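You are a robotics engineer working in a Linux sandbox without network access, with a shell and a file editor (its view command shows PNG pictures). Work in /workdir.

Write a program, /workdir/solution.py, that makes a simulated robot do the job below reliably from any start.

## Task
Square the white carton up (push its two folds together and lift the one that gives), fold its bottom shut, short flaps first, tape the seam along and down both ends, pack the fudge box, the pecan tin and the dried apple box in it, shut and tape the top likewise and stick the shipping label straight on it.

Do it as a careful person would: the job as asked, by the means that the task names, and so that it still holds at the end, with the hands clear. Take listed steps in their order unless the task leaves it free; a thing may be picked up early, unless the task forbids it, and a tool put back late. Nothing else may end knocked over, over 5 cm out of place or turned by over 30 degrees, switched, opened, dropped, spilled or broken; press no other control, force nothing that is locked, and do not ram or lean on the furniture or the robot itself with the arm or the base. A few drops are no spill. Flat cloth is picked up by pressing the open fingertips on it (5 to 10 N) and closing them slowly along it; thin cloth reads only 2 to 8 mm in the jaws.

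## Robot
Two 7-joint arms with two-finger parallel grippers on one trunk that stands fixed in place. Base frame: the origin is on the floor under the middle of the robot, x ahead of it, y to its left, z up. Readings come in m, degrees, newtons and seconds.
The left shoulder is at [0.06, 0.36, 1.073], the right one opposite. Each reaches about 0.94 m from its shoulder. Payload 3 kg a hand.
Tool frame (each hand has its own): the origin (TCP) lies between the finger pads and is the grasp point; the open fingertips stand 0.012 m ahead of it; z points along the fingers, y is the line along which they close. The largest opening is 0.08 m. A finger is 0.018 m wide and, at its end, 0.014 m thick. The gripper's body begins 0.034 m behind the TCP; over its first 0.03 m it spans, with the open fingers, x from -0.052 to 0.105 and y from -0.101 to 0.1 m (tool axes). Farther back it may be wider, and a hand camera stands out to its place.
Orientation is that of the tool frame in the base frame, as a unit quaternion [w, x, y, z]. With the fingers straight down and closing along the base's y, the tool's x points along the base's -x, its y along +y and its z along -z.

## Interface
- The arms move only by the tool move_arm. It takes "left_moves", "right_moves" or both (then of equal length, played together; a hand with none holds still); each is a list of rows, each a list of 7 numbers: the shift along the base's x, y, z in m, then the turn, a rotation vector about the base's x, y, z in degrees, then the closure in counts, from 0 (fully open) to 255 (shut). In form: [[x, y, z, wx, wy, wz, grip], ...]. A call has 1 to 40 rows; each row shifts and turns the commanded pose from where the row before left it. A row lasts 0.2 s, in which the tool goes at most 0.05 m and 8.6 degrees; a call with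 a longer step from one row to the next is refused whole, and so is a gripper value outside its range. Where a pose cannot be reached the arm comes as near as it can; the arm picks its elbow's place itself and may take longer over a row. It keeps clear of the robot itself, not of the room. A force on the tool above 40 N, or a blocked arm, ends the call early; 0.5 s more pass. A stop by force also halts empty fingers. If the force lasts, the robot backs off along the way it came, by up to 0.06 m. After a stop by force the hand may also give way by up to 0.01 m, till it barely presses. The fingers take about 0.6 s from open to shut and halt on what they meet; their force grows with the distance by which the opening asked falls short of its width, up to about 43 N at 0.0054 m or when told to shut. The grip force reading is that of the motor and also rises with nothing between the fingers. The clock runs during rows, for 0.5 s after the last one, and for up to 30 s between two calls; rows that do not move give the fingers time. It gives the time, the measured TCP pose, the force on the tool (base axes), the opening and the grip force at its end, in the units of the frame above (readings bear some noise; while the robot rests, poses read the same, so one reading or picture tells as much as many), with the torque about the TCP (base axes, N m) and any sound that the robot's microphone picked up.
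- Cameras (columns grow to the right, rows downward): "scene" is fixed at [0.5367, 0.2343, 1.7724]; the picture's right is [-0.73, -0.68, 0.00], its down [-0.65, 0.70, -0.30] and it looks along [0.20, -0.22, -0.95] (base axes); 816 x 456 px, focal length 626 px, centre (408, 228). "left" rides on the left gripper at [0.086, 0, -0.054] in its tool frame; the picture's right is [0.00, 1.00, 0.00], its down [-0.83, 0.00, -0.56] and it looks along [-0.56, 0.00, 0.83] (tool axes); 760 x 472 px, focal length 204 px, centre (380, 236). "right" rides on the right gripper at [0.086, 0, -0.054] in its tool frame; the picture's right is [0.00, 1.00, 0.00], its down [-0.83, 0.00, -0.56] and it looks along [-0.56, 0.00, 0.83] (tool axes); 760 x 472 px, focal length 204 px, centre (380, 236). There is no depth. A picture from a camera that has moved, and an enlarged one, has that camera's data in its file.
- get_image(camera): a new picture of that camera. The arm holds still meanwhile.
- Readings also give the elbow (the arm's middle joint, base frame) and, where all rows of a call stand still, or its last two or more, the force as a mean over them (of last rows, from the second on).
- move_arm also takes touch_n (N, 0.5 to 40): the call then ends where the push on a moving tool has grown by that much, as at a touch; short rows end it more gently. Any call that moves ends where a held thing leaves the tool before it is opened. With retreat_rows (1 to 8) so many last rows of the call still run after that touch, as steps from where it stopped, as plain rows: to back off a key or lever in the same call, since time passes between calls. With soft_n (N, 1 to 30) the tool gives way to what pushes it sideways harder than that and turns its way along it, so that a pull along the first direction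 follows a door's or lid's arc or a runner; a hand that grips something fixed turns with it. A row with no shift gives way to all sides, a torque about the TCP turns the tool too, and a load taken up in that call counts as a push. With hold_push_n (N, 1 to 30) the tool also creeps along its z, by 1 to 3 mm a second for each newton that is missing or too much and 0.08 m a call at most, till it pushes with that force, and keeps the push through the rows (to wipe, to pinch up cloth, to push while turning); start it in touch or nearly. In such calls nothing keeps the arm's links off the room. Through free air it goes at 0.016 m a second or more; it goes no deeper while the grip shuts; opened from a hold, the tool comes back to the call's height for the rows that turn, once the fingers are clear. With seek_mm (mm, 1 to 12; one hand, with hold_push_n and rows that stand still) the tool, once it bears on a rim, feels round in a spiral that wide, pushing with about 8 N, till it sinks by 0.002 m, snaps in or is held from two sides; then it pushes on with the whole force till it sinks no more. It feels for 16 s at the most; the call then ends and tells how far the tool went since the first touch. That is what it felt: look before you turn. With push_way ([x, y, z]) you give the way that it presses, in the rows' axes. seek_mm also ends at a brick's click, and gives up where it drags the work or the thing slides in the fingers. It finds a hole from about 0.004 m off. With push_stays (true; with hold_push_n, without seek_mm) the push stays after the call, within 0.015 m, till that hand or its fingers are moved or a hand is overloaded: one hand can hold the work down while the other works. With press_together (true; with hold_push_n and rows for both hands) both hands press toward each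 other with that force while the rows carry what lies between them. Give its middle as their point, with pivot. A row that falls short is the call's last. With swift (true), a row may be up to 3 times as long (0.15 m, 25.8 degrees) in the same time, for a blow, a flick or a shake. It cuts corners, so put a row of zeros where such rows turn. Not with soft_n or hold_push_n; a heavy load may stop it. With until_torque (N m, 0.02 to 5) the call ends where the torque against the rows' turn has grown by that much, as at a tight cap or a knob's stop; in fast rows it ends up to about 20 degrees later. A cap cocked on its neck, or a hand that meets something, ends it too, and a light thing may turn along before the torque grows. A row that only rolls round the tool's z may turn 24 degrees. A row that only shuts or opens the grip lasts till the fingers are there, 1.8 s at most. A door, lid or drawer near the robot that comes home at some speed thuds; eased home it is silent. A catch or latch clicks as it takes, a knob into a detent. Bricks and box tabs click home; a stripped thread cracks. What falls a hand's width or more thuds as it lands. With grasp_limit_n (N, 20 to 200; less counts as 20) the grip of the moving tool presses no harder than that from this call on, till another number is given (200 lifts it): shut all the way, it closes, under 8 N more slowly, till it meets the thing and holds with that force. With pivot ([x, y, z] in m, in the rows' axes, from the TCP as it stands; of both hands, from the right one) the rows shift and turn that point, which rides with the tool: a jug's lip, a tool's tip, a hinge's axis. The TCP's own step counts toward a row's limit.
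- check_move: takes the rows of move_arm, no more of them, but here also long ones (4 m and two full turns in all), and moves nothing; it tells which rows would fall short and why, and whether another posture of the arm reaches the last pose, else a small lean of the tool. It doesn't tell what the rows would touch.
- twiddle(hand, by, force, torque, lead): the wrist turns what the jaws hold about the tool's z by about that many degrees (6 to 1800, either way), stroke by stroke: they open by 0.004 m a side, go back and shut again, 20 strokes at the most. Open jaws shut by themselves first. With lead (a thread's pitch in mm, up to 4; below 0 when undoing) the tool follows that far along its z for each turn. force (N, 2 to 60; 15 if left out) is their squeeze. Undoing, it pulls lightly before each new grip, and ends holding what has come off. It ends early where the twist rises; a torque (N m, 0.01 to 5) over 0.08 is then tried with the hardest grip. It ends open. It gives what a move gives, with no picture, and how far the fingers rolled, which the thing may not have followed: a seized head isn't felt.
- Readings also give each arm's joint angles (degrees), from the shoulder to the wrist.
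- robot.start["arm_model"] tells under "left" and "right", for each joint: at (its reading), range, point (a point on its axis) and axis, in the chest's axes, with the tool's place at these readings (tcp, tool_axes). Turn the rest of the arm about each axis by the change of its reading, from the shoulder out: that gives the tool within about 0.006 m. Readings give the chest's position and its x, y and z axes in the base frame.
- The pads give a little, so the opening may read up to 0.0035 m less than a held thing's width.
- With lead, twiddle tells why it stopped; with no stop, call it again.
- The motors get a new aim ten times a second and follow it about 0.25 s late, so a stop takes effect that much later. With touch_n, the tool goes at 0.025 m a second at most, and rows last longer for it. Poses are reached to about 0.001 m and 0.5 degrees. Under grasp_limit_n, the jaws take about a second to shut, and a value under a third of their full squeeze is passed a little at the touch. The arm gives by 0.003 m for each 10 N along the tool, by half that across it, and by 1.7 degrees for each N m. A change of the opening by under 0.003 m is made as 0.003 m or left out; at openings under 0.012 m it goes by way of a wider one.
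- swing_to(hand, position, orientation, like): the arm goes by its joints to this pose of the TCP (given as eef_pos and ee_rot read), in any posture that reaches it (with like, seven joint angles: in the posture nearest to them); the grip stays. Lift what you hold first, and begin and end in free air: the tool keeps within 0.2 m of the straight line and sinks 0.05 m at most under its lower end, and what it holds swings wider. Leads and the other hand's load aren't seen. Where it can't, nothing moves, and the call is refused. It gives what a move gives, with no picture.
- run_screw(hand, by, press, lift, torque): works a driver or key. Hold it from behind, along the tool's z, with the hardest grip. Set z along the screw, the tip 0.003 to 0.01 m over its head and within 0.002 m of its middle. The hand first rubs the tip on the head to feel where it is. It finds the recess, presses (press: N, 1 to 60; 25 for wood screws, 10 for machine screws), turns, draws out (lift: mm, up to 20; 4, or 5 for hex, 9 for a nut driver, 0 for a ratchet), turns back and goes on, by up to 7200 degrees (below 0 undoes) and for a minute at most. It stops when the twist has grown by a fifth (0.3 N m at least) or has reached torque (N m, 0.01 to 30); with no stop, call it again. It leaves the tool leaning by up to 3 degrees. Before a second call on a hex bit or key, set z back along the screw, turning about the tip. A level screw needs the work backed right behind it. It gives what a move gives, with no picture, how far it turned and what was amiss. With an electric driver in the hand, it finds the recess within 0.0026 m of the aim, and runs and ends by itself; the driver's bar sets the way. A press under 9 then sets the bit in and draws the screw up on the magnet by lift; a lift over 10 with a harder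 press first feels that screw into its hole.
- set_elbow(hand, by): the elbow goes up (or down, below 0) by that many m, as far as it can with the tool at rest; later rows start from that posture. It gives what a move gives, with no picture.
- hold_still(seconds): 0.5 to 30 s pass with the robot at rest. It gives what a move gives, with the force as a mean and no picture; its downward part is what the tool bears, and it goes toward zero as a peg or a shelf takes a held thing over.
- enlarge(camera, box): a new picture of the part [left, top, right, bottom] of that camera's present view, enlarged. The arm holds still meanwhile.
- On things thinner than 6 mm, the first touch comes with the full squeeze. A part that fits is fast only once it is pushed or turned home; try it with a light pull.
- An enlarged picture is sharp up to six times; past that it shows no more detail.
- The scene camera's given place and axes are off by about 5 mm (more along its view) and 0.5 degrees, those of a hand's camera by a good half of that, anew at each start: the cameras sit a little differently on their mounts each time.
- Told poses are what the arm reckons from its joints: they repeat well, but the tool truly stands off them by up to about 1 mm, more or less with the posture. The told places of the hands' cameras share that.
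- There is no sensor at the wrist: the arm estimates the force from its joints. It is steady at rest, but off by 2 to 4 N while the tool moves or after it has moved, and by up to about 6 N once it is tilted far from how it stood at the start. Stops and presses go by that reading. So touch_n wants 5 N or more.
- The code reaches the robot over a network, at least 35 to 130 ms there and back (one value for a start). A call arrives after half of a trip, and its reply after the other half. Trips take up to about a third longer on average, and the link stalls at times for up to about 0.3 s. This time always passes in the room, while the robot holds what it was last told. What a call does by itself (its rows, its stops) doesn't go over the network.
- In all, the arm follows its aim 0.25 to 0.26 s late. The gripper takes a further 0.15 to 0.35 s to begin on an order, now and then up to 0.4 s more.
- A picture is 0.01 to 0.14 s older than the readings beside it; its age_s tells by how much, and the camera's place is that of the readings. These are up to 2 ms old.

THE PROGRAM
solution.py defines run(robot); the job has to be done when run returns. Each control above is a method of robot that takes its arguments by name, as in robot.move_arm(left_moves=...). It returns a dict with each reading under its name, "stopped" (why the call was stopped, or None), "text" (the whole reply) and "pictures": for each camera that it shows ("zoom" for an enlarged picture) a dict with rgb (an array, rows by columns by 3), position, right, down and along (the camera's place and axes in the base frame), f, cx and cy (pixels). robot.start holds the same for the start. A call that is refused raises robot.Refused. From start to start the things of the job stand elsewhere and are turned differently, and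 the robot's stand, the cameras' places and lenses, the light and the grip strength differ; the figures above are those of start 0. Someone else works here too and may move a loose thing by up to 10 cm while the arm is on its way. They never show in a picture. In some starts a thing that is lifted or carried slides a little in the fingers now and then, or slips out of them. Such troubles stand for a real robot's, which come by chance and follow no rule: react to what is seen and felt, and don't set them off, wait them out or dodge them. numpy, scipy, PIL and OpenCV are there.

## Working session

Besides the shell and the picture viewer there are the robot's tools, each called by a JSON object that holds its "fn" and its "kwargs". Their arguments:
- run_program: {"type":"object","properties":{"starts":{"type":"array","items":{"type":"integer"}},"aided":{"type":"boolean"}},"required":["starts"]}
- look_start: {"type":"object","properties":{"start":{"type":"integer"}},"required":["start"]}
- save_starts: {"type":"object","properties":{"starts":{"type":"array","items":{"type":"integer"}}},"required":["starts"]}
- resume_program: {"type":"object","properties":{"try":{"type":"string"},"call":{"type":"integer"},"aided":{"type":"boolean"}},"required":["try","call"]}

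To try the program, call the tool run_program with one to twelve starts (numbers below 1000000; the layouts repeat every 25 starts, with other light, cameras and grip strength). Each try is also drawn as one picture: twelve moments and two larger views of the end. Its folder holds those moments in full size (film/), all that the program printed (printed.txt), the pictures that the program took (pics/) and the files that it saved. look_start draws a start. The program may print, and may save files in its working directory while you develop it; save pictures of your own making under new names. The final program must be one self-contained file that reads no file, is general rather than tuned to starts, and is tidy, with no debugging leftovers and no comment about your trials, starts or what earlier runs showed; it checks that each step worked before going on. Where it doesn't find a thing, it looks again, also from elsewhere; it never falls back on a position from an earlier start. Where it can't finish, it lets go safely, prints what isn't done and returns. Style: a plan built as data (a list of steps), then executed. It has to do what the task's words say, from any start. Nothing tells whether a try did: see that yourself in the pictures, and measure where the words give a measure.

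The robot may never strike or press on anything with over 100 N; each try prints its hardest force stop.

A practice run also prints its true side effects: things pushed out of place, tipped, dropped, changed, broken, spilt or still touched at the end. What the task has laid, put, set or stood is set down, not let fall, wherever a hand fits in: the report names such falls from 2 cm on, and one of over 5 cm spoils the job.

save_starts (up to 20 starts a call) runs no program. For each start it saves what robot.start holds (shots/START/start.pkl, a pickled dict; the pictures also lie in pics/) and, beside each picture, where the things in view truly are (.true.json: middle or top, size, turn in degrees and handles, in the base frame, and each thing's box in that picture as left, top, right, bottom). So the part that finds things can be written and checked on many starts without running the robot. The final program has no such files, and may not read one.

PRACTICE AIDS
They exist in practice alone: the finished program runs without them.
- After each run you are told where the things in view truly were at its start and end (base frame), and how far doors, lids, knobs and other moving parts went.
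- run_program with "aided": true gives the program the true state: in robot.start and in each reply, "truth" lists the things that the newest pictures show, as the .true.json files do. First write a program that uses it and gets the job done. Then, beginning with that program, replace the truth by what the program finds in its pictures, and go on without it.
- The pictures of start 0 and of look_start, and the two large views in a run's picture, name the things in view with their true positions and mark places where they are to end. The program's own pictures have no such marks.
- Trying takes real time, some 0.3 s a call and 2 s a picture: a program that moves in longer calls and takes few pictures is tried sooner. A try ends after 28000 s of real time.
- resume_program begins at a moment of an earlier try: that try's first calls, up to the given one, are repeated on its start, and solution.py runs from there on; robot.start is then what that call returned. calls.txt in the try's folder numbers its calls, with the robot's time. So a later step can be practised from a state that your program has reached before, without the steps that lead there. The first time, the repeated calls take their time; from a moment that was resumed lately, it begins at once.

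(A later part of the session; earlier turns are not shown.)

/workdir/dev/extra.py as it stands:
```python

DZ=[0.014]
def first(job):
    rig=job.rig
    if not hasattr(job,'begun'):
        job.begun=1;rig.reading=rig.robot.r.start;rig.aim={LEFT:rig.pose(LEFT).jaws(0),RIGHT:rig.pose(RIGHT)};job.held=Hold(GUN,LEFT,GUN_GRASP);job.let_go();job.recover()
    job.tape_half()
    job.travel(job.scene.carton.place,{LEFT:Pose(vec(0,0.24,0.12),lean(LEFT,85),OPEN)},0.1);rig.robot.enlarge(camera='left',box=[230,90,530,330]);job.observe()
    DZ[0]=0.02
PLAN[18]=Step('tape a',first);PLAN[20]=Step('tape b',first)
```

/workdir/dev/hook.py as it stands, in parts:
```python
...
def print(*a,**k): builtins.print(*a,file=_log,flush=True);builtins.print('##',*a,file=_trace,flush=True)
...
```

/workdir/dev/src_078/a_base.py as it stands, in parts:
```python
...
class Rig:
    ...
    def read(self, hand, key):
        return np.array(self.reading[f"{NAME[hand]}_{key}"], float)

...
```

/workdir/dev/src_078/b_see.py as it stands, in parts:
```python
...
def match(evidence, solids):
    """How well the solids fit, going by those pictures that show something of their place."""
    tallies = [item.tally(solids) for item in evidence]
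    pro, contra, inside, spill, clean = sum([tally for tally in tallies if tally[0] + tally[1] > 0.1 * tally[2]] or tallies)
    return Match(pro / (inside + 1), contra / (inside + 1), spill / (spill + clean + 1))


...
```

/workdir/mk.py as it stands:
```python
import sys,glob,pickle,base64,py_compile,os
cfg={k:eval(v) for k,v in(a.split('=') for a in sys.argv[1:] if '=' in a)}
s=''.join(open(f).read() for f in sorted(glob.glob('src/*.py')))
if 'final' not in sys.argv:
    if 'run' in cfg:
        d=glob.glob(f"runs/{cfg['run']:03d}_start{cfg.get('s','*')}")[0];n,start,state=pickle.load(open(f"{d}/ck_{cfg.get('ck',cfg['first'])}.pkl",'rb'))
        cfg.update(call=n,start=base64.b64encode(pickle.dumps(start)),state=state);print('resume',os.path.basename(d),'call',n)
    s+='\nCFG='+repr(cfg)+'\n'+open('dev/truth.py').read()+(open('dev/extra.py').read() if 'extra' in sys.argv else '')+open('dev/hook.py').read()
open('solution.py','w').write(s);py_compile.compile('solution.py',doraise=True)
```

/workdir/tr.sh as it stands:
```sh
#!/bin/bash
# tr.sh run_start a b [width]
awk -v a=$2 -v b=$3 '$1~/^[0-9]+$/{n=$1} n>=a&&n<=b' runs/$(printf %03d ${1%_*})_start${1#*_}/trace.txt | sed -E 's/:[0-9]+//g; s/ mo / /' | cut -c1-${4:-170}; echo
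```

```bash
cd /workdir && python3 - <<'E'
import re,glob
for f in sorted(glob.glob('runs/07[2-8]_start*/trace.txt'))+sorted(glob.glob('runs/069_start*/trace.txt')):
    L=open(f).read().split('\n')
    prev=None
    for i,l in enumerate(L):
        m=re.match(r'(\d+) (\d+)s (.*?) \|l p\[(.*?)\] w([\d.]+) F\[(.*?)\]',l)
        if not m: continue
        if 'roll_tape' in m.group(3) or ('set_down' in m.group(3) and prev and abs(prev-22)<1) :
            w=float(m.group(5))
            if 12<w<40 and abs(w-22)>0.8 and ('roll_tape' in m.group(3) or 'carry' in m.group(3)):
                print(f[5:-10],l[:110])
        prev=float(m.group(5))
E
```

```text
073_start153 474 942s mo roll_tape:1937<tape_half:1952 |l p[652 430 125] w25.8 F[-0 16 7] q[-70 48 49 126 108 51 -91] |r p[
073_start153 475 946s mo roll_tape:1939<tape_half:1952 |l p[647 301 255] w32.1 F[1 5 13] q[-51 10 56 131 151 22 -130] |r p[
073_start153 476 948s mo roll_tape:1941<tape_half:1952 |l p[649 350 254] w32.8 F[0 0 9] q[-57 10 58 131 139 23 -122] |r p[6
073_start154 123 251s mo roll_tape:1939<tape_half:1952 |l p[659 319 321] w22.9 F[-2 3 -4] q[95 44 -94 134 135 37 -72] |r p[
073_start154 200 408s mo roll_tape:1937<tape_half:1952 |l p[662 436 194] w22.8 F[-0 6 -4] q[6 23 -26 133 131 76 -72] |r p[6
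073_start154 201 412s mo roll_tape:1939<tape_half:1952 |l p[664 314 322] w22.8 F[-0 3 -4] q[25 2 -18 126 145 13 -118] |r p[
073_start154 364 738s mo roll_tape:1937<tape_half:1952 |l p[679 435 120] w22.8 F[-2 4 -3] q[-1 35 -18 127 134 79 -76] |r p[
073_start154 437 876s mo roll_tape:1937<tape_half:1952 |l p[672 435 124] w26.3 F[-2 13 2] q[-1 35 -18 128 134 82 -75] |r p[
073_start154 438 880s mo roll_tape:1939<tape_half:1952 |l p[673 306 255] w33.1 F[-2 1 8] q[24 9 -18 127 152 24 -122] |r p[6
073_start154 439 882s mo roll_tape:1941<tape_half:1952 |l p[675 355 254] w33.4 F[-2 -3 6] q[20 9 -20 128 142 27 -116] |r p[
073_start156 496 1026s mo roll_tape:1937<tape_half:1952 |l p[627 499 124] w25.5 F[-2 16 9] q[-33 31 4 132 125 76 -82] |r p[
073_start161 405 828s mo roll_tape:1937<tape_half:1952 |l p[678 408 125] w26.0 F[-4 8 8] q[17 38 -32 130 146 85 -70] |r p[6
073_start162 414 810s mo roll_tape:1937<tape_half:1952 |l p[690 379 125] w25.4 F[2 13 10] q[-10 35 -4 124 130 77 -77] |r p[
076_start165 460 969s mo roll_tape:1938<tape_half:1953 |l p[646 479 121] w23.0 F[-2 2 -2] q[-77 51 52 125 103 45 -92] |r p[
076_start174 168 356s mo roll_tape:1936<tape_half:1953 |l p[642 466 233] w26.9 F[0 7 4] q[-83 30 62 133 113 48 -82] 
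076_start174 169 357s mo feel:1903<roll_tape:1937 |l p[642 466 233] w26.9 F[1 7 3] q[-83 30 62 133 113 48 -82] 
076_start174 170 358s mo feel:1903<roll_tape:1937 |l p[642 465 233] w26.7 F[1 8 3] q[-83 30 62 133 113 48 -82] 
076_start174 171 359s mo feel:1903<roll_tape:1937 |l p[643 463 233] w26.7 F[2 10 4] q[-83 30 63 133 113 47 -83] 
076_start174 172 360s mo feel:1903<roll_tape:1937 |l p[643 462 234] w26.7 F[2 11 5] q[-83 30 63 133 114 47 -83] |r p[672 7 
078_start176 86 168s mo roll_tape:1936<tape_half:1964 |l p[837 420 403] w24.2 F[-3 -4 1] q[-16 30 2 82 76 60 -56] |r p[663 
069_start139 204 391s mo roll_tape:1894<tape_half:1907 |l p[620 272 321] w22.8 F[-2 3 -2] q[-60 -13 71 133 152 14 -112] |r 
069_start139 205 393s mo roll_tape:1896<tape_half:1907 |l p[615 320 320] w22.8 F[-2 -4 -6] q[-55 -13 61 137 142 19 -105] |r
069_start139 206 394s mo roll_tape:1897<tape_half:1907 |l p[610 383 327] w22.8 F[-1 -2 -6] q[-52 -14 49 141 129 29 -92] |r 
069_start139 266 499s mo roll_tape:1894<tape_half:1907 |l p[641 276 321] w22.8 F[-2 3 -3] q[-28 -1 39 128 149 13 -121] |r p
069_start139 267 501s mo roll_tape:1896<tape_half:1907 |l p[640 322 320] w22.8 F[-0 -2 -4] q[-30 -3 35 132 138 17 -111] |r 
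069_start139 268 502s mo roll_tape:1897<tape_half:1907 |l p[640 384 326] w22.8 F[-1 -3 -5] q[-32 -5 29 135 122 27 -95] |r p
069_start139 447 836s mo roll_tape:1894<tape_half:1907 |l p[631 286 247] w22.8 F[-0 1 -6] q[-89 -27 98 137 152 32 -100] |r 
069_start139 448 838s mo roll_tape:1896<tape_half:1907 |l p[631 333 247] w22.8 F[-2 -4 -5] q[-93 -25 96 138 146 35 -100] |r
069_start139 449 840s mo roll_tape:1897<tape_half:1907 |l p[630 396 253] w22.8 F[-3 0 -4] q[-102 -19 95 140 136 42 -96] |r 
```

```bash
cd /workdir && ./tr.sh 78_178 193 216 200 | cut -c1-220; ./tr.sh 78_178 288 412 130 | grep "##" | cut -c1-200
```

```text
194 395s sw spin |r p[539 -118 300] w79.7 F[-2 -2 0] q[-55 -3 66 136 84 64 50] 
195 398s spin |l p[746 204 228] w0.0 F[-1 1 1] q[-17 37 31 90 9 57 88] |r p[526 32 229] w0.0 F[-1 0 0] q[34 11 11 131 52 5 119] 
196 399s spin |l p[746 204 168] w0.0 F[-0 -0 2] q[-17 42 30 91 7 51 87] |r p[526 32 169] w0.0 F[-2 1 1] q[24 21 23 127 71 -2 97] 
197 403s spin |l p[561 216 167] w0.0 F[1 3 0] q[-32 14 43 134 27 36 73] |r p[714 14 169] w0.0 F[-1 -1 0] q[28 37 3 98 46 17 114] 
198 405s spin |l p[563 232 228] w0.0 F[-0 -0 -1] q[-34 5 43 132 30 47 72] |r p[712 -1 228] w0.0 F[-1 -0 0] q[30 30 -0 101 42 22 118] 
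199 407s travel<go_home |l p[702 369 300] w80.0 F[0 0 0] q[-46 38 38 89 39 84 62] |r p[539 -118 300] w80.0 F[-2 -1 1] q[2 -1 11 136 83 61 50] 
##     carton 201 [ 0.637  0.118 85.385] [87 90 90 90 90]  err [-0 -1 -0 2 -14 -12 1 -72] [0.74 0.01 0.08] BAD
202 410s sw spin |r p[539 -119 300] w80.0 F[-1 -2 1] q[-41 -2 53 136 84 62 50] 
203 419s spin |l p[785 147 228] w0.0 F[1 1 1] q[-5 45 24 74 9 61 92] |r p[491 78 232] w0.0 F[-1 -1 0] q[11 14 36 135 16 -1 -192] 
204 420s spin |l p[785 147 228] w0.0 F[0 1 0] q[-5 45 24 74 9 61 92] |r p[488 88 229] w0.0 F[-1 0 0] q[15 14 31 134 -4 -1 -189] 
205 421s spin |l p[785 148 168] w0.0 F[0 0 1] q[-6 49 25 76 8 56 91] |r p[488 88 169] w0.0 F[-2 0 1] q[25 22 20 134 -8 -9 -187] 
206 430s spin |l p[609 247 168] w0.0 F[2 3 1] q[-24 19 31 125 24 41 72] |r p[668 -18 169] w0.0 F[-2 1 1] q[-16 41 43 113 -32 8 -191] 
207 431s spin |l p[610 262 228] w0.0 F[0 1 0] q[-26 12 31 123 25 50 72] |r p[667 -33 228] w0.0 F[-1 2 0] q[-26 38 55 115 -32 14 -191] 
208 440s travel<go_home |l p[702 369 300] w80.0 F[-0 1 2] q[-42 36 33 89 42 85 60] |r p[543 -112 296] w79.7 F[-2 -1 1] q[-80 11 97 136 76 48 37] 
209 441s travel<go_home |l p[702 369 300] w80.0 F[-2 0 0] q[-42 36 33 89 42 85 60] |r p[536 -117 300] w79.7 F[-2 -1 0] q[-84 12 99 137 76 50 53] 
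210 442s travel<go_home |r p[537 -117 300] w79.7 F[-2 -1 0] q[-84 12 99 137 76 50 52] 
211 443s travel<go_home |r p[539 -118 300] w79.7 F[-2 -1 1] q[-84 12 98 137 75 51 53] 
212 445s sw go_home<observe |r p[539 -118 300] w79.7 F[-2 -1 1] q[-44 -2 55 136 84 63 50] 
##     carton 214 [  0.637   0.118 178.459] [87 90 90 90 90]  err [-2 2 1 0 1 1 1 0] [0.84 0.01 0.01] 
## 8 tape the other half of the bottom @214 445s
215 448s hold_shut<tape_half |r p[638 26 260] w79.7 F[-1 -2 1] q[-16 32 48 108 50 34 74] 
216 449s hold_shut<tape_half |r p[638 26 200] w30.4 F[-2 0 1] q[-14 39 47 108 51 29 68] 

##    ! 290 583s carry<set_down |l p[682 509 219] w0.0 F[-1 1 2] q[-62 25 50 122 71 18 -16] stopped in row 9 (left hand): the held
##    TROUBLE 290 Trouble('a move was stopped (stopped in row 9 (left hand): the held thing left the tool; the commanded pose is n
## Could not tape the other half of the bottom: a move was stopped (stopped in row 9 (left hand): the held thing left the tool; th
##     carton 300 [ 0.635  0.112 -1.541] [87 90 90 90 90]  err [1 -1 0 -1 -3 -0 0 1] [0.8  0.01 0.03] 
##     see tape gun [  0.813   0.319 -88.625   0.009   2.625  10.5     1.   ]
##     carton 311 [ 0.635  0.112 -1.541] [87 90 90 90 90]  err [2 -1 1 -1 -3 -0 0 1] [0.77 0.01 0.02] 
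## 8 tape the other half of the bottom @311 625s
##     see 314 tape gun [-0 -51 -1] BAD [-0.001 -3.5    0.     1.   ] MOVED [53 4] -4 LOST? c[0.824 0.355 0.768] size[0.307 0.125 
##    TROUBLE 315 Trouble('the left hand fell short of its aim')
## Could not tape the other half of the bottom: the left hand fell short of its aim.
##     carton 325 [ 0.635  0.112 -1.541] [87 90 90 90 90]  err [2 -1 0 -1 -3 -0 0 1] [0.78 0.01 0.01] 
## 8 tape the other half of the bottom @325 652s
##     carton 335 [ 0.633 -0.01  -1.028] [88 90 90 90 90]  err [2 -2 0 -1 -3 -0 0 1] [0.7  0.01 0.01] 
##     carton 344 [ 0.633 -0.01  -1.028] [88 90 90 90 90]  err [2 -2 0 -1 -3 -0 0 1] [0.71 0.   0.04] 
##     see tape gun [  0.704   0.328 -94.125   0.      0.      0.      1.   ]
##     carton 353 [ 0.633 -0.01  -1.028] [88 90 90 90 90]  err [2 -2 -0 -1 -3 -0 0 1] [0.7  0.   0.01] 
##     see 357 tape gun [-6 -51 0] BAD [0. 0. 0. 1.] MOVED [54 1] 1 LOST? c[0.716 0.361 0.767] size[0.307 0.125 0.058]
##     see 372 tape gun [-2 -51 0] BAD [0. 0. 0. 1.] MOVED [50 30] -0 LOST? c[0.698 0.518 0.767] size[0.307 0.125 0.058]
##     carton 404 [ 0.633 -0.009 -1.023] [88 90 90 90 90]  err [2 -2 -0 -1 -3 -0 0 1] [0.7  0.01 0.  ] 
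##     see 410 tape gun [2 -2 -1]  [0. 0. 0. 0.] LOST? c[0.718 0.538 0.769] size[0.307 0.125 0.058]
##     carton 413 [ 0.633 -0.009 -1.023] [88 90 90 90 90]  err [2 -2 0 -1 -3 -0 0 1] [0.7  0.01 0.  ] 
```

```bash
cd /workdir && python3 mk.py truth=0 tol=15 fmax=32 cap=2400 zoom=0 && du -sh runs && df -h /workdir | tail -1
```

```text
12G	runs
/dev/vda        252G   14G   68G  17% /
```

{"fn": "run_program", "kwargs": {"starts": [187,188,189,190,191,192,193,194,195,196,198,199], "aided": true}}

```text
start 187: the program ran to its end; ended at 1223 s after 623 calls; force stops 1, the hardest at 40 N; side effects: none; picture: runs/079_start187/film.png
truly, at the start (base frame, m): fudge box middle [0.677, -0.237, 0.758], turned 3.0 degrees; white carton inside top [0.643, 0.178, 0.818], turned -89.0 degrees; pecan tin middle [0.507, -0.434, 0.771], turned -43.0 degrees; dried apple box middle [0.642, -0.367, 0.76], turned -29.0 degrees; shipping label middle [0.803, -0.216, 0.815], turned -115.0 degrees; white carton left bottom flap middle [0.602, 0.213, 0.748], turned to 0.0 degrees (shut 90.0, open 0.0); white carton front bottom flap middle [0.599, 0.177, 0.742], turned to 0.0 degrees (shut 90.0, open 0.0); white carton back bottom flap middle [0.601, 0.027, 0.751], turned to 0.0 degrees (shut 90.0, open 0.0); white carton left wall middle [0.687, 0.214, 0.748], turned to 2.0 degrees (shut 90.0, open 0.0); white carton back wall middle [0.69, 0.029, 0.751], turned to 178.0 degrees (shut 90.0, open 0.0); white carton right bottom flap middle [0.606, -0.008, 0.744], turned to -0.0 degrees (shut 90.0, open 0.0); white carton right wall middle [0.691, -0.006, 0.744], turned to 2.0 degrees (shut 90.0, open 0.0); white carton left top flap middle [0.772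, 0.216, 0.748], turned to 0.0 degrees (shut 90.0, open 0.0); white carton front top flap middle [0.776, 0.18, 0.742], turned to 0.0 degrees (shut 90.0, open 0.0); label feeder middle [0.826, -0.227, 0.777], turned -115.0 degrees; white carton back top flap middle [0.779, 0.031, 0.751], turned to 0.0 degrees (shut 90.0, open 0.0)
truly, at the end (base frame, m): white carton middle [0.779, 0.108, 0.792], turned -93.0 degrees; shipping label middle [0.675, 0.095, 0.845], turned -3.0 degrees; white carton left top flap middle [0.708, 0.183, 0.839], turned to 89.9 degrees (shut 90.0, open 0.0); white carton right top flap middle [0.697, 0.036, 0.839], turned to 89.9 degrees (shut 90.0, open 0.0); white carton left wall middle [0.709, 0.221, 0.792], turned to 87.4 degrees (shut 90.0, open 0.0); white carton right wall middle [0.696, -0.002, 0.792], turned to 87.4 degrees (shut 90.0, open 0.0); white carton back top flap middle [0.664, 0.108, 0.843], turned to 90.2 degrees (shut 90.0, open 0.0); white carton front top flap middle [0.741, 0.11, 0.843], turned to 90.2 degrees (shut 90.0, open 0.0); blue tape gun middle [0.921, 0.408, 0.769], turned -45.0 degrees; white carton back wall middle [0.626, 0.11, 0.792], turned to 92.6 degrees (shut 90.0, open 0.0); label feeder middle [0.826, -0.226, 0.777], turned -115.0 degrees; white carton front bottom flap middle [0.741, 0.11, 0.742], turned to 90.0 degrees (shut 90.0, open 0.0)
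truly, parts that move: white carton left bottom flap turns from 90 (shut) to 0 (open) degrees: 0 at the start, 0 to 107.8 on the way, 89.7 at the end; white carton front bottom flap turns from 90 (shut) to 0 (open) degrees: 0 at the start, -4.2 to 90.3 on the way, 90 at the end; white carton back bottom flap turns from 90 (shut) to 0 (open) degrees: 0 at the start, -1.5 to 90.3 on the way, 90 at the end; white carton left wall turns from 90 (shut) to 0 (open) degrees: 2 at the start, 2 to 93.3 on the way, 87.4 at the end; white carton back wall turns from 90 (shut) to 0 (open) degrees: 178 at the start, 86.7 to 178 on the way, 92.6 at the end; white carton right bottom flap turns from 90 (shut) to 0 (open) degrees: -0 at the start, -0 to 106.8 on the way, 89.7 at the end; white carton right wall turns from 90 (shut) to 0 (open) degrees: 2 at the start, 2 to 87.5 on the way, 87.4 at the end; white carton left top flap turns from 90 (shut) to 0 (open) degrees: 0 at the start, -126.1 to 100.9 on the way, 89.9 at the end

start 188: the program ran to its end; ended at 1039 s after 537 calls; force stops 0; side effects: none; picture: runs/079_start188/film.png
truly, at the start (base frame, m): fudge box middle [0.65, -0.035, 0.758], turned -164.0 degrees; white carton inside top [0.701, 0.348, 0.818], turned -80.0 degrees; pecan tin middle [0.764, -0.037, 0.771], turned -52.0 degrees; dried apple box middle [0.653, -0.144, 0.76], turned -82.0 degrees; shipping label middle [0.873, -0.027, 0.815], turned -100.0 degrees; white carton left bottom flap middle [0.655, 0.376, 0.748], turned to 0.0 degrees (shut 90.0, open 0.0); white carton front bottom flap middle [0.657, 0.341, 0.742], turned to 0.0 degrees (shut 90.0, open 0.0); white carton left wall middle [0.738, 0.391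, 0.748], turned to 2.0 degrees (shut 90.0, open 0.0); white carton left top flap middle [0.822, 0.406, 0.748], turned to 0.0 degrees (shut 90.0, open 0.0); white carton back bottom flap middle [0.684, 0.193, 0.751], turned to 0.0 degrees (shut 90.0, open 0.0); white carton front top flap middle [0.832, 0.372, 0.742], turned to 0.0 degrees (shut 90.0, open 0.0); white carton right bottom flap middle [0.694, 0.159, 0.744], turned to -0.0 degrees (shut 90.0, open 0.0); white carton back wall middle [0.771, 0.209, 0.751], turned to 178.0 degrees (shut 90.0, open 0.0)
truly, at the end (base frame, m): white carton middle [0.758, 0.179, 0.792], turned -91.0 degrees; shipping label middle [0.653, 0.161, 0.845], turned -1.0 degrees; white carton right top flap middle [0.679, 0.103, 0.839], turned to 89.9 degrees (shut 90.0, open 0.0); white carton left top flap middle [0.683, 0.25, 0.839], turned to 89.9 degrees (shut 90.0, open 0.0); white carton left wall middle [0.682, 0.288, 0.792], turned to 87.4 degrees (shut 90.0, open 0.0); white carton right wall middle [0.68, 0.064, 0.792], turned to 87.4 degrees (shut 90.0, open 0.0); white carton back top flap middle [0.642, 0.173, 0.843], turned to 90.2 degrees (shut 90.0, open 0.0); white carton front top flap middle [0.72, 0.179, 0.843], turned to 90.2 degrees (shut 90.0, open 0.0); white carton back wall middle [0.604, 0.174, 0.792], turned to 92.6 degrees (shut 90.0, open 0.0); blue tape gun middle [0.825, 0.625, 0.769], turned -22.0 degrees; label feeder middle [0.899, -0.031, 0.777], turned -100.0 degrees
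truly, parts that move: white carton left bottom flap turns from 90 (shut) to 0 (open) degrees: 0 at the start, 0 to 107.8 on the way, 89.7 at the end; white carton front bottom flap turns from 90 (shut) to 0 (open) degrees: 0 at the start, -3.9 to 90.3 on the way, 90 at the end; white carton left wall turns from 90 (shut) to 0 (open) degrees: 2 at the start, 2 to 93.8 on the way, 87.4 at the end; white carton left top flap turns from 90 (shut) to 0 (open) degrees: 0 at the start, -126.1 to 100.9 on the way, 89.9 at the end; white carton back bottom flap turns from 90 (shut) to 0 (open) degrees: 0 at the start, -1.2 to 90.3 on the way, 90 at the end; white carton front top flap turns from 90 (shut) to 0 (open) degrees: 0 at the start, -36.3 to 90.3 on the way, 90.2 at the end; white carton right bottom flap turns from 90 (shut) to 0 (open) degrees: -0 at the start, -0 to 105.5 on the way, 89.7 at the end; white carton back wall turns from 90 (shut) to 0 (open) degrees: 178 at the start, 86.2 to 178 on the way, 92.6 at the end

start 189: the program ran to its end; ended at 1023 s after 547 calls; force stops 0; side effects: none; picture: runs/079_start189/film.png
truly, at the start (base frame, m): fudge box middle [0.709, -0.354, 0.758], turned 6.0 degrees; white carton inside top [0.696, 0.142, 0.818], turned -90.0 degrees; pecan tin middle [0.604, -0.224, 0.771], turned 53.0 degrees; dried apple box middle [0.556, -0.345, 0.76], turned 163.0 degrees; shipping label middle [0.769, -0.222, 0.815], turned -77.0 degrees; white carton left bottom flap middle [0.655, 0.177, 0.748], turned to 0.0 degrees (shut 90.0, open 0.0); white carton front bottom flap middle [0.652, 0.142, 0.742], turned to 0.0 degrees (shut 90.0, open 0.0); white carton left wall middle [0.74, 0.178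, 0.748], turned to 2.0 degrees (shut 90.0, open 0.0); white carton right bottom flap middle [0.657, -0.043, 0.744], turned to -0.0 degrees (shut 90.0, open 0.0); blue tape gun middle [0.739, 0.376, 0.769], turned 3.0 degrees; label feeder middle [0.794, -0.217, 0.777], turned -77.0 degrees; white carton back bottom flap middle [0.653, -0.008, 0.751], turned to 0.0 degrees (shut 90.0, open 0.0); white carton left top flap middle [0.825, 0.178, 0.748], turned to 0.0 degrees (shut 90.0, open 0.0); white carton back wall middle [0.742, -0.007, 0.751], turned to 178.0 degrees (shut 90.0, open 0.0); white carton front top flap middle [0.829, 0.143, 0.742], turned to 0.0 degrees (shut 90.0, open 0.0)
truly, at the end (base frame, m): white carton middle [0.753, 0.116, 0.792], turned -93.0 degrees; shipping label middle [0.649, 0.105, 0.845], turned -2.0 degrees; white carton right top flap middle [0.671, 0.043, 0.839], turned to 89.9 degrees (shut 90.0, open 0.0); blue tape gun middle [0.739, 0.376, 0.769], turned 4.0 degrees; white carton left top flap middle [0.681, 0.19, 0.839], turned to 89.9 degrees (shut 90.0, open 0.0); white carton right wall middle [0.671, 0.004, 0.792], turned to 87.4 degrees (shut 90.0, open 0.0); white carton left wall middle [0.681, 0.228, 0.792], turned to 87.4 degrees (shut 90.0, open 0.0); white carton back top flap middle [0.637, 0.115, 0.843], turned to 90.2 degrees (shut 90.0, open 0.0); white carton front top flap middle [0.714, 0.118, 0.843], turned to 90.2 degrees (shut 90.0, open 0.0); label feeder middle [0.795, -0.217, 0.777], turned -77.0 degrees; white carton back wall middle [0.599, 0.116, 0.792], turned to 92.6 degrees (shut 90.0, open 0.0); white carton back bottom flap middle [0.637, 0.115, 0.742], turned to 90.0 degrees (shut 90.0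, open 0.0); white carton front bottom flap middle [0.714, 0.118, 0.742], turned to 90.0 degrees (shut 90.0, open 0.0)
truly, parts that move: white carton left bottom flap turns from 90 (shut) to 0 (open) degrees: 0 at the start, 0 to 108.1 on the way, 89.7 at the end; white carton front bottom flap turns from 90 (shut) to 0 (open) degrees: 0 at the start, -3.1 to 90.3 on the way, 90 at the end; white carton left wall turns from 90 (shut) to 0 (open) degrees: 2 at the start, 2 to 93.8 on the way, 87.4 at the end; white carton right bottom flap turns from 90 (shut) to 0 (open) degrees: -0 at the start, -0 to 105.6 on the way, 89.7 at the end; white carton back bottom flap turns from 90 (shut) to 0 (open) degrees: 0 at the start, -3.4 to 90.3 on the way, 90 at the end; white carton left top flap turns from 90 (shut) to 0 (open) degrees: 0 at the start, -126 to 101.4 on the way, 89.9 at the end; white carton back wall turns from 90 (shut) to 0 (open) degrees: 178 at the start, 86.2 to 178 on the way, 92.6 at the end; white carton front top flap turns from 90 (shut) to 0 (open) degrees: 0 at the start, -35.9 to 90.3 on the way, 90.2 at the end

start 190: the program ran to its end; ended at 963 s after 531 calls; force stops 0; side effects: none; picture: runs/079_start190/film.png
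truly, at the start (base frame, m): fudge box middle [0.62, -0.093, 0.758], turned 163.0 degrees; white carton inside top [0.601, 0.251, 0.818], turned -91.0 degrees; pecan tin middle [0.784, -0.069, 0.771], turned -39.0 degrees; dried apple box middle [0.604, -0.257, 0.76], turned 79.0 degrees; shipping label middle [0.754, -0.209, 0.815], turned -73.0 degrees; white carton left bottom flap middle [0.561, 0.286, 0.748], turned to 0.0 degrees (shut 90.0, open 0.0); white carton front bottom flap middle [0.557, 0.251, 0.742], turned to 0.0 degrees (shut 90.0, open 0.0); white carton left wall middle [0.646, 0.285, 0.748], turned to 2.0 degrees (shut 90.0, open 0.0); label feeder middle [0.779, -0.201, 0.777], turned -73.0 degrees; white carton back bottom flap middle [0.555, 0.101, 0.751], turned to 0.0 degrees (shut 90.0, open 0.0); white carton left top flap middle [0.731, 0.284, 0.748], turned to 0.0 degrees (shut 90.0, open 0.0); white carton back wall middle [0.644, 0.1, 0.751], turned to 178.0 degrees (shut 90.0, open 0.0); white carton front top flap middle [0.735, 0.249, 0.742], turned to 0.0 degrees (shut 90.0, open 0.0); white carton right bottom flap middle [0.559, 0.066, 0.744], turned to -0.0 degrees (shut 90.0, open 0.0); white carton right wall middle [0.643, 0.065, 0.744], turned to 2.0 degrees (shut 90.0, open 0.0); white carton back top flap middle [0.733, 0.099, 0.751], turned to 0.0 degrees (shut 90.0, open 0.0)
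truly, at the end (base frame, m): white carton middle [0.746, 0.155, 0.792], turned -98.0 degrees; shipping label middle [0.754, -0.209, 0.815], turned -73.0 degrees; white carton left top flap middle [0.681, 0.235, 0.839], turned to 90.0 degrees (shut 90.0, open 0.0); white carton right top flap middle [0.658, 0.089, 0.839], turned to 90.0 degrees (shut 90.0, open 0.0); white carton left wall middle [0.685, 0.273, 0.792], turned to 87.4 degrees (shut 90.0, open 0.0); white carton right wall middle [0.655, 0.051, 0.792], turned to 87.4 degrees (shut 90.0, open 0.0); white carton front top flap middle [0.709, 0.16, 0.843], turned to 90.3 degrees (shut 90.0, open 0.0); white carton back top flap middle [0.631, 0.164, 0.843], turned to 90.3 degrees (shut 90.0, open 0.0); blue tape gun middle [0.948, 0.485, 0.789], turned -101.0 degrees; white carton back wall middle [0.593, 0.169, 0.792], turned to 92.6 degrees (shut 90.0, open 0.0); label feeder middle [0.779, -0.201, 0.777], turned -73.0 degrees
truly, parts that move: white carton left bottom flap turns from 90 (shut) to 0 (open) degrees: 0 at the start, 0 to 107.2 on the way, 89.7 at the end; white carton front bottom flap turns from 90 (shut) to 0 (open) degrees: 0 at the start, -3.5 to 90.3 on the way, 90 at the end; white carton left wall turns from 90 (shut) to 0 (open) degrees: 2 at the start, 2 to 94.4 on the way, 87.4 at the end; white carton back bottom flap turns from 90 (shut) to 0 (open) degrees: 0 at the start, -2.5 to 90.3 on the way, 90 at the end; white carton left top flap turns from 90 (shut) to 0 (open) degrees: 0 at the start, -126.7 to 101.1 on the way, 90 at the end; white carton back wall turns from 90 (shut) to 0 (open) degrees: 178 at the start, 85.6 to 178 on the way, 92.6 at the end; white carton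 front top flap turns from 90 (shut) to 0 (open) degrees: 0 at the start, -36.2 to 90.3 on the way, 90.3 at the end; white carton right bottom flap turns from 90 (shut) to 0 (open) degrees: -0 at the start, -0 to 105.5 on the way, 89.7 at the end

start 191: the program ran to its end; ended at 1195 s after 635 calls; force stops 0; side effects: none; picture: runs/079_start191/film.png
truly, at the start (base frame, m): fudge box middle [0.646, -0.033, 0.758], turned 176.0 degrees; white carton inside top [0.654, 0.344, 0.818], turned -75.0 degrees; pecan tin middle [0.815, 0.08, 0.771], turned -21.0 degrees; dried apple box middle [0.734, -0.157, 0.76], turned 37.0 degrees; shipping label middle [0.867, -0.046, 0.815], turned -106.0 degrees; white carton left bottom flap middle [0.606, 0.367, 0.748], turned to 0.0 degrees (shut 90.0, open 0.0); white carton front bottom flap middle [0.611, 0.332, 0.742], turned to 0.0 degrees (shut 90.0, open 0.0); white carton left wall middle [0.688, 0.389, 0.748], turned to 2.0 degrees (shut 90.0, open 0.0); white carton back bottom flap middle [0.651, 0.187, 0.751], turned to 0.0 degrees (shut 90.0, open 0.0); white carton left top flap middle [0.77, 0.412, 0.748], turned to 0.0 degrees (shut 90.0, open 0.0); white carton right bottom flap middle [0.664, 0.155, 0.744], turned to -0.0 degrees (shut 90.0, open 0.0); white carton front top flap middle [0.783, 0.379, 0.742], turned to 0.0 degrees (shut 90.0, open 0.0); white carton back wall middle [0.737, 0.211, 0.751], turned to 178.0 degrees (shut 90.0, open 0.0)
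truly, at the end (base frame, m): white carton middle [0.729, 0.153, 0.792], turned -95.0 degrees; shipping label middle [0.625, 0.143, 0.845], turned -5.0 degrees; white carton left top flap middle [0.661, 0.23, 0.839], turned to 89.9 degrees (shut 90.0, open 0.0); white carton right top flap middle [0.645, 0.083, 0.839], turned to 89.9 degrees (shut 90.0, open 0.0); white carton left wall middle [0.662, 0.268, 0.792], turned to 87.4 degrees (shut 90.0, open 0.0); white carton right wall middle [0.643, 0.045, 0.792], turned to 87.4 degrees (shut 90.0, open 0.0); white carton back top flap middle [0.614, 0.157, 0.843], turned to 90.2 degrees (shut 90.0, open 0.0); white carton front top flap middle [0.691, 0.156, 0.843], turned to 90.2 degrees (shut 90.0, open 0.0); white carton back wall middle [0.576, 0.16, 0.792], turned to 92.6 degrees (shut 90.0, open 0.0); blue tape gun middle [0.826, 0.585, 0.769], turned 6.0 degrees; white carton back bottom flap middle [0.614, 0.157, 0.742], turned to 90.0 degrees (shut 90.0, open 0.0); white carton front bottom flap middle [0.691, 0.156, 0.742], turned to 90.0 degrees (shut 90.0, open 0.0); leaflet middle [1.053, 0.29, 0.873], turned -71.0 degrees; label feeder middle [0.892, -0.053, 0.777], turned -106.0 degrees
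truly, parts that move: white carton left bottom flap turns from 90 (shut) to 0 (open) degrees: 0 at the start, 0 to 108.6 on the way, 89.7 at the end; white carton front bottom flap turns from 90 (shut) to 0 (open) degrees: 0 at the start, -4.2 to 90.3 on the way, 90 at the end; white carton left wall turns from 90 (shut) to 0 (open) degrees: 2 at the start, 2 to 93 on the way, 87.4 at the end; white carton back bottom flap turns from 90 (shut) to 0 (open) degrees: 0 at the start, -1.4 to 90.3 on the way, 90 at the end; white carton left top flap turns from 90 (shut) to 0 (open) degrees: 0 at the start, -127.1 to 101 on the way, 89.9 at the end; white carton right bottom flap turns from 90 (shut) to 0 (open) degrees: -0 at the start, -0 to 105.4 on the way, 89.7 at the end; white carton front top flap turns from 90 (shut) to 0 (open) degrees: 0 at the start, -36.2 to 90.3 on the way, 90.2 at the end; white carton back wall turns from 90 (shut) to 0 (open) degrees: 178 at the start, 87 to 178 on the way, 92.6 at the end

start 192: the program ran to its end; ended at 977 s after 524 calls; force stops 0; side effects: none; picture: runs/079_start192/film.png
truly, at the start (base frame, m): fudge box middle [0.6, -0.06, 0.758], turned -78.0 degrees; white carton inside top [0.632, 0.312, 0.818], turned -88.0 degrees; pecan tin middle [0.698, -0.054, 0.771], turned 31.0 degrees; dried apple box middle [0.642, -0.169, 0.76], turned -85.0 degrees; shipping label middle [0.861, -0.013, 0.815], turned -98.0 degrees; white carton left bottom flap middle [0.59, 0.346, 0.748], turned to 0.0 degrees (shut 90.0, open 0.0); white carton front bottom flap middle [0.588, 0.31, 0.742], turned to 0.0 degrees (shut 90.0, open 0.0); white carton left wall middle [0.675, 0.349, 0.748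], turned to 2.0 degrees (shut 90.0, open 0.0); white carton back bottom flap middle [0.593, 0.161, 0.751], turned to 0.0 degrees (shut 90.0, open 0.0); white carton right bottom flap middle [0.598, 0.126, 0.744], turned to -0.0 degrees (shut 90.0, open 0.0); white carton back wall middle [0.682, 0.164, 0.751], turned to 178.0 degrees (shut 90.0, open 0.0); label feeder middle [0.886, -0.017, 0.777], turned -98.0 degrees; white carton left top flap middle [0.76, 0.352, 0.748], turned to 0.0 degrees (shut 90.0, open 0.0); white carton right wall middle [0.683, 0.128, 0.744], turned to 2.0 degrees (shut 90.0, open 0.0); white carton front top flap middle [0.765, 0.317, 0.742], turned to 0.0 degrees (shut 90.0, open 0.0)
truly, at the end (base frame, m): white carton middle [0.666, 0.22, 0.792], turned -91.0 degrees; shipping label middle [0.563, 0.21, 0.845], turned -1.0 degrees; white carton right top flap middle [0.588, 0.148, 0.839], turned to 89.9 degrees (shut 90.0, open 0.0); white carton left top flap middle [0.592, 0.295, 0.839], turned to 89.9 degrees (shut 90.0, open 0.0); white carton left wall middle [0.592, 0.333, 0.792], turned to 89.3 degrees (shut 90.0, open 0.0); white carton right wall middle [0.587, 0.109, 0.792], turned to 89.3 degrees (shut 90.0, open 0.0); white carton back top flap middle [0.551, 0.221, 0.843], turned to 90.2 degrees (shut 90.0, open 0.0); white carton front top flap middle [0.628, 0.221, 0.843], turned to 90.2 degrees (shut 90.0, open 0.0); blue tape gun middle [0.643, 0.655, 0.769], turned -19.0 degrees; white carton back wall middle [0.513, 0.222, 0.792], turned to 90.7 degrees (shut 90.0, open 0.0); leaflet middle [0.951, 0.339, 0.873], turned -72.0 degrees
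truly, parts that move: white carton left bottom flap turns from 90 (shut) to 0 (open) degrees: 0 at the start, 0 to 110.1 on the way, 89.7 at the end; white carton front bottom flap turns from 90 (shut) to 0 (open) degrees: 0 at the start, -4.2 to 90.3 on the way, 90 at the end; white carton left wall turns from 90 (shut) to 0 (open) degrees: 2 at the start, 2 to 93.6 on the way, 89.3 at the end; white carton back bottom flap turns from 90 (shut) to 0 (open) degrees: 0 at the start, -6.8 to 90.3 on the way, 90 at the end; white carton right bottom flap turns from 90 (shut) to 0 (open) degrees: -0 at the start, -0 to 107.6 on the way, 89.7 at the end; white carton back wall turns from 90 (shut) to 0 (open) degrees: 178 at the start, 86.4 to 178 on the way, 90.7 at the end; white carton left top flap turns from 90 (shut) to 0 (open) degrees: 0 at the start, -126.4 to 101.4 on the way, 89.9 at the end; white carton right wall turns from 90 (shut) to 0 (open) degrees: 2 at the start, 2 to 93.6 on the way, 89.3 at the end

start 193: the program ran to its end; ended at 1410 s after 733 calls; force stops 0; side effects: none; picture: runs/079_start193/film.png
truly, at the start (base frame, m): fudge box middle [0.859, -0.114, 0.758], turned -53.0 degrees; white carton inside top [0.604, 0.412, 0.818], turned -82.0 degrees; pecan tin middle [0.763, 0.104, 0.771], turned -73.0 degrees; dried apple box middle [0.74, -0.175, 0.76], turned 114.0 degrees; shipping label middle [0.896, 0.067, 0.815], turned -78.0 degrees; white carton front bottom flap middle [0.56, 0.406, 0.742], turned to 0.0 degrees (shut 90.0, open 0.0); white carton left bottom flap middle [0.559, 0.441, 0.748], turned to 0.0 degrees (shut 90.0, open 0.0); white carton back bottom flap middle [0.58, 0.257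, 0.751], turned to 0.0 degrees (shut 90.0, open 0.0); white carton right bottom flap middle [0.589, 0.223, 0.744], turned to -0.0 degrees (shut 90.0, open 0.0); white carton left wall middle [0.644, 0.452, 0.748], turned to 2.0 degrees (shut 90.0, open 0.0); white carton back wall middle [0.668, 0.269, 0.751], turned to 178.0 degrees (shut 90.0, open 0.0); white carton right wall middle [0.673, 0.234, 0.744], turned to 2.0 degrees (shut 90.0, open 0.0)
truly, at the end (base frame, m): white carton middle [0.781, 0.228, 0.792], turned -89.0 degrees; shipping label middle [0.677, 0.211, 0.846], turned 2.0 degrees; white carton left top flap middle [0.704, 0.297, 0.84], turned to 89.5 degrees (shut 90.0, open 0.0); white carton right top flap middle [0.703, 0.15, 0.84], turned to 89.7 degrees (shut 90.0, open 0.0); white carton left wall middle [0.702, 0.335, 0.793], turned to 87.4 degrees (shut 90.0, open 0.0); white carton right wall middle [0.705, 0.112, 0.793], turned to 87.4 degrees (shut 90.0, open 0.0); white carton back top flap middle [0.665, 0.22, 0.844], turned to 89.5 degrees (shut 90.0, open 0.0); white carton front top flap middle [0.742, 0.227, 0.843], turned to 89.5 degrees (shut 90.0, open 0.0); blue tape gun middle [0.646, 0.694, 0.769], turned 0.0 degrees; white carton back wall middle [0.627, 0.219, 0.793], turned to 92.6 degrees (shut 90.0, open 0.0); leaflet middle [1.049, 0.484, 0.873], turned -83.0 degrees; label feeder middle [0.921, 0.072, 0.777], turned -78.0 degrees
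truly, parts that move: white carton front bottom flap turns from 90 (shut) to 0 (open) degrees: 0 at the start, -1.8 to 90.3 on the way, 89.9 at the end; white carton left bottom flap turns from 90 (shut) to 0 (open) degrees: 0 at the start, 0 to 108.9 on the way, 89.5 at the end; white carton back bottom flap turns from 90 (shut) to 0 (open) degrees: 0 at the start, -1.1 to 90.3 on the way, 89.9 at the end; white carton right bottom flap turns from 90 (shut) to 0 (open) degrees: -0 at the start, -0 to 105.8 on the way, 89.7 at the end; white carton left wall turns from 90 (shut) to 0 (open) degrees: 2 at the start, 2 to 93.8 on the way, 87.4 at the end; white carton back wall turns from 90 (shut) to 0 (open) degrees: 178 at the start, 86.2 to 178 on the way, 92.6 at the end; white carton right wall turns from 90 (shut) to 0 (open) degrees: 2 at the start, 2 to 93.8 on the way, 87.4 at the end; white carton left top flap turns from 90 (shut) to 0 (open) degrees: 0 at the start, -124.5 to 90.2 on the way, 89.5 at the end

start 194: the program ran to its end; ended at 1138 s after 575 calls; force stops 0; side effects: none; picture: runs/079_start194/film.png
truly, at the start (base frame, m): fudge box middle [0.652, -0.141, 0.758], turned 3.0 degrees; white carton inside top [0.596, 0.305, 0.818], turned -82.0 degrees; pecan tin middle [0.723, -0.012, 0.771], turned -122.0 degrees; dried apple box middle [0.774, -0.154, 0.76], turned 91.0 degrees; shipping label middle [0.871, -0.069, 0.815], turned -74.0 degrees; white carton left bottom flap middle [0.551, 0.334, 0.748], turned to 0.0 degrees (shut 90.0, open 0.0); white carton left wall middle [0.635, 0.346, 0.748], turned to 2.0 degrees (shut 90.0, open 0.0); white carton front bottom flap middle [0.552, 0.299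, 0.742], turned to 0.0 degrees (shut 90.0, open 0.0); white carton left top flap middle [0.719, 0.357, 0.748], turned to 0.0 degrees (shut 90.0, open 0.0); label feeder middle [0.896, -0.062, 0.777], turned -74.0 degrees; white carton front top flap middle [0.728, 0.323, 0.742], turned to 0.0 degrees (shut 90.0, open 0.0); white carton back bottom flap middle [0.572, 0.15, 0.751], turned to 0.0 degrees (shut 90.0, open 0.0); white carton back wall middle [0.66, 0.163, 0.751], turned to 178.0 degrees (shut 90.0, open 0.0); white carton right bottom flap middle [0.581, 0.116, 0.744], turned to -0.0 degrees (shut 90.0, open 0.0); white carton right wall middle [0.665, 0.128, 0.744], turned to 2.0 degrees (shut 90.0, open 0.0); white carton back top flap middle [0.748, 0.175, 0.751], turned to 0.0 degrees (shut 90.0, open 0.0)
truly, at the end (base frame, m): white carton middle [0.76, 0.111, 0.792], turned -93.0 degrees; shipping label middle [0.653, 0.096, 0.845], turned -3.0 degrees; white carton right top flap middle [0.678, 0.038, 0.839], turned to 89.9 degrees (shut 90.0, open 0.0); white carton left top flap middle [0.689, 0.185, 0.839], turned to 89.9 degrees (shut 90.0, open 0.0); white carton right wall middle [0.678, 0.0, 0.792], turned to 87.4 degrees (shut 90.0, open 0.0); white carton left wall middle [0.689, 0.223, 0.792], turned to 87.4 degrees (shut 90.0, open 0.0); white carton back top flap middle [0.645, 0.11, 0.843], turned to 90.2 degrees (shut 90.0, open 0.0); white carton front top flap middle [0.722, 0.113, 0.843], turned to 90.2 degrees (shut 90.0, open 0.0); white carton back wall middle [0.607, 0.112, 0.792], turned to 92.6 degrees (shut 90.0, open 0.0); white carton back bottom flap middle [0.645, 0.11, 0.742], turned to 90.0 degrees (shut 90.0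, open 0.0); leaflet middle [1.038, 0.334, 0.873], turned -99.0 degrees; white carton front bottom flap middle [0.722, 0.113, 0.742], turned to 90.0 degrees (shut 90.0, open 0.0); label feeder middle [0.896, -0.062, 0.777], turned -74.0 degrees; blue tape gun middle [0.732, 0.693, 0.769], turned 13.0 degrees
truly, parts that move: white carton left bottom flap turns from 90 (shut) to 0 (open) degrees: 0 at the start, 0 to 107.5 on the way, 89.7 at the end; white carton left wall turns from 90 (shut) to 0 (open) degrees: 2 at the start, 2 to 93.4 on the way, 87.4 at the end; white carton front bottom flap turns from 90 (shut) to 0 (open) degrees: 0 at the start, -3.7 to 90.3 on the way, 90 at the end; white carton left top flap turns from 90 (shut) to 0 (open) degrees: 0 at the start, -125.8 to 101.4 on the way, 89.9 at the end; white carton front top flap turns from 90 (shut) to 0 (open) degrees: 0 at the start, -35.9 to 90.3 on the way, 90.2 at the end; white carton back bottom flap turns from 90 (shut) to 0 (open) degrees: 0 at the start, -1.3 to 90.3 on the way, 90 at the end; white carton back wall turns from 90 (shut) to 0 (open) degrees: 178 at the start, 86.6 to 178 on the way, 92.6 at the end; white carton right bottom flap turns from 90 (shut) to 0 (open) degrees: -0 at the start, -0 to 107.2 on the way, 89.7 at the end

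start 195: the program ran to its end; ended at 763 s after 358 calls; force stops 0; side effects: none; picture: runs/079_start195/film.png
truly, at the start (base frame, m): white carton middle [0.659, 0.304, 0.742], turned 111.0 degrees; fudge box middle [0.625, 0.081, 0.758], turned 106.0 degrees; white carton inside top [0.701, 0.32, 0.818], turned 111.0 degrees; pecan tin middle [0.804, -0.048, 0.771], turned 113.0 degrees; dried apple box middle [0.689, -0.113, 0.76], turned 78.0 degrees; shipping label middle [0.749, 0.098, 0.815], turned -101.0 degrees; white carton back top flap middle [0.522, 0.411, 0.751], turned to 0.0 degrees (shut 90.0, open 0.0); white carton back wall middle [0.605, 0.444, 0.751], turned to 178.0 degrees (shut 90.0, open 0.0); white carton front top flap middle [0.577, 0.272, 0.742], turned to 0.0 degrees (shut 90.0, open 0.0); white carton left top flap middle [0.593, 0.24, 0.748], turned to 0.0 degrees (shut 90.0, open 0.0); white carton back bottom flap middle [0.688, 0.476, 0.751], turned to 0.0 degrees (shut 90.0, open 0.0); white carton left wall middle [0.672, 0.271, 0.748], turned to 2.0 degrees (shut 90.0, open 0.0); white carton front bottom flap middle [0.742, 0.336, 0.742], turned to 0.0 degrees (shut 90.0, open 0.0); white carton left bottom flap middle [0.751, 0.302, 0.748], turned to 0.0 degrees (shut 90.0, open 0.0); label feeder middle [0.774, 0.093, 0.777], turned -101.0 degrees
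truly, at the end (base frame, m): white carton middle [0.657, 0.364, 0.866], turned 93.0 degrees; fudge box middle [0.621, -0.208, 0.758], turned 136.0 degrees; white carton inside top [0.58, 0.359, 0.911], turned 93.0 degrees; pecan tin middle [0.601, -0.05, 0.771], turned 113.0 degrees; dried apple box middle [0.689, -0.112, 0.76], turned 78.0 degrees; shipping label middle [0.749, 0.098, 0.815], turned -101.0 degrees; white carton right bottom flap middle [0.575, 0.436, 0.913], turned to 90.0 degrees (shut 90.0, open 0.0); white carton left bottom flap middle [0.586, 0.289, 0.913], turned to 90.0 degrees (shut 90.0, open 0.0); white carton right wall middle [0.574, 0.474, 0.866], turned to 87.4 degrees (shut 90.0, open 0.0); white carton left wall middle [0.586, 0.251, 0.866], turned to 87.4 degrees (shut 90.0, open 0.0); white carton back bottom flap middle [0.541, 0.364, 0.917], turned to 90.3 degrees (shut 90.0, open 0.0); white carton front bottom flap middle [0.619, 0.362, 0.917], turned to 90.2 degrees (shut 90.0, open 0.0); white carton right top flap middle [0.574, 0.474, 0.782], turned to 0.0 degrees (shut 90.0, open 0.0); white carton left top flap middle [0.586, 0.251, 0.782], turned to -0.0 degrees (shut 90.0, open 0.0); white carton back wall middle [0.503, 0.362, 0.866], turned to 92.6 degrees (shut 90.0, open 0.0); white carton back top flap middle [0.504, 0.362, 0.778], turned to 0.9 degrees (shut 90.0, open 0.0)
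truly, parts that move: white carton back top flap turns from 90 (shut) to 0 (open) degrees: 0 at the start, 0 to 3.6 on the way, 0.9 at the end; white carton back wall turns from 90 (shut) to 0 (open) degrees: 178 at the start, 85 to 178 on the way, 92.6 at the end; white carton front top flap turns from 90 (shut) to 0 (open) degrees: 0 at the start, 0 to 3.1 on the way, 0.9 at the end; white carton left top flap turns from 90 (shut) to 0 (open) degrees: 0 at the start, 0 to 0 on the way, -0 at the end; white carton back bottom flap turns from 90 (shut) to 0 (open) degrees: 0 at the start, -1.4 to 90.3 on the way, 90.3 at the end; white carton left wall turns from 90 (shut) to 0 (open) degrees: 2 at the start, 2 to 95 on the way, 87.4 at the end; white carton front bottom flap turns from 90 (shut) to 0 (open) degrees: 0 at the start, -3.2 to 90.3 on the way, 90.2 at the end; white carton left bottom flap turns from 90 (shut) to 0 (open) degrees: 0 at the start, 0 to 108.8 on the way, 90 at the end

start 196: the program ran to its end; ended at 1057 s after 549 calls; force stops 0; side effects: none; picture: runs/079_start196/film.png
truly, at the start (base frame, m): fudge box middle [0.665, -0.154, 0.758], turned -131.0 degrees; white carton inside top [0.655, 0.284, 0.818], turned -88.0 degrees; pecan tin middle [0.559, -0.082, 0.771], turned 67.0 degrees; dried apple box middle [0.768, -0.215, 0.76], turned -170.0 degrees; shipping label middle [0.815, -0.086, 0.815], turned -88.0 degrees; label feeder middle [0.841, -0.085, 0.777], turned -88.0 degrees; white carton left bottom flap middle [0.613, 0.318, 0.748], turned to 0.0 degrees (shut 90.0, open 0.0); white carton front bottom flap middle [0.61, 0.283, 0.742], turned to 0.0 degrees (shut 90.0, open 0.0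); white carton back bottom flap middle [0.615, 0.133, 0.751], turned to 0.0 degrees (shut 90.0, open 0.0); white carton left wall middle [0.698, 0.321, 0.748], turned to 2.0 degrees (shut 90.0, open 0.0); white carton right wall middle [0.705, 0.1, 0.744], turned to 2.0 degrees (shut 90.0, open 0.0); white carton right bottom flap middle [0.62, 0.098, 0.744], turned to -0.0 degrees (shut 90.0, open 0.0); white carton back wall middle [0.704, 0.136, 0.751], turned to 178.0 degrees (shut 90.0, open 0.0); white carton right top flap middle [0.79, 0.103, 0.744], turned to -0.0 degrees (shut 90.0, open 0.0); white carton back top flap middle [0.792, 0.138, 0.751], turned to 0.0 degrees (shut 90.0, open 0.0); white carton left top flap middle [0.783, 0.323, 0.748], turned to 0.0 degrees (shut 90.0, open 0.0)
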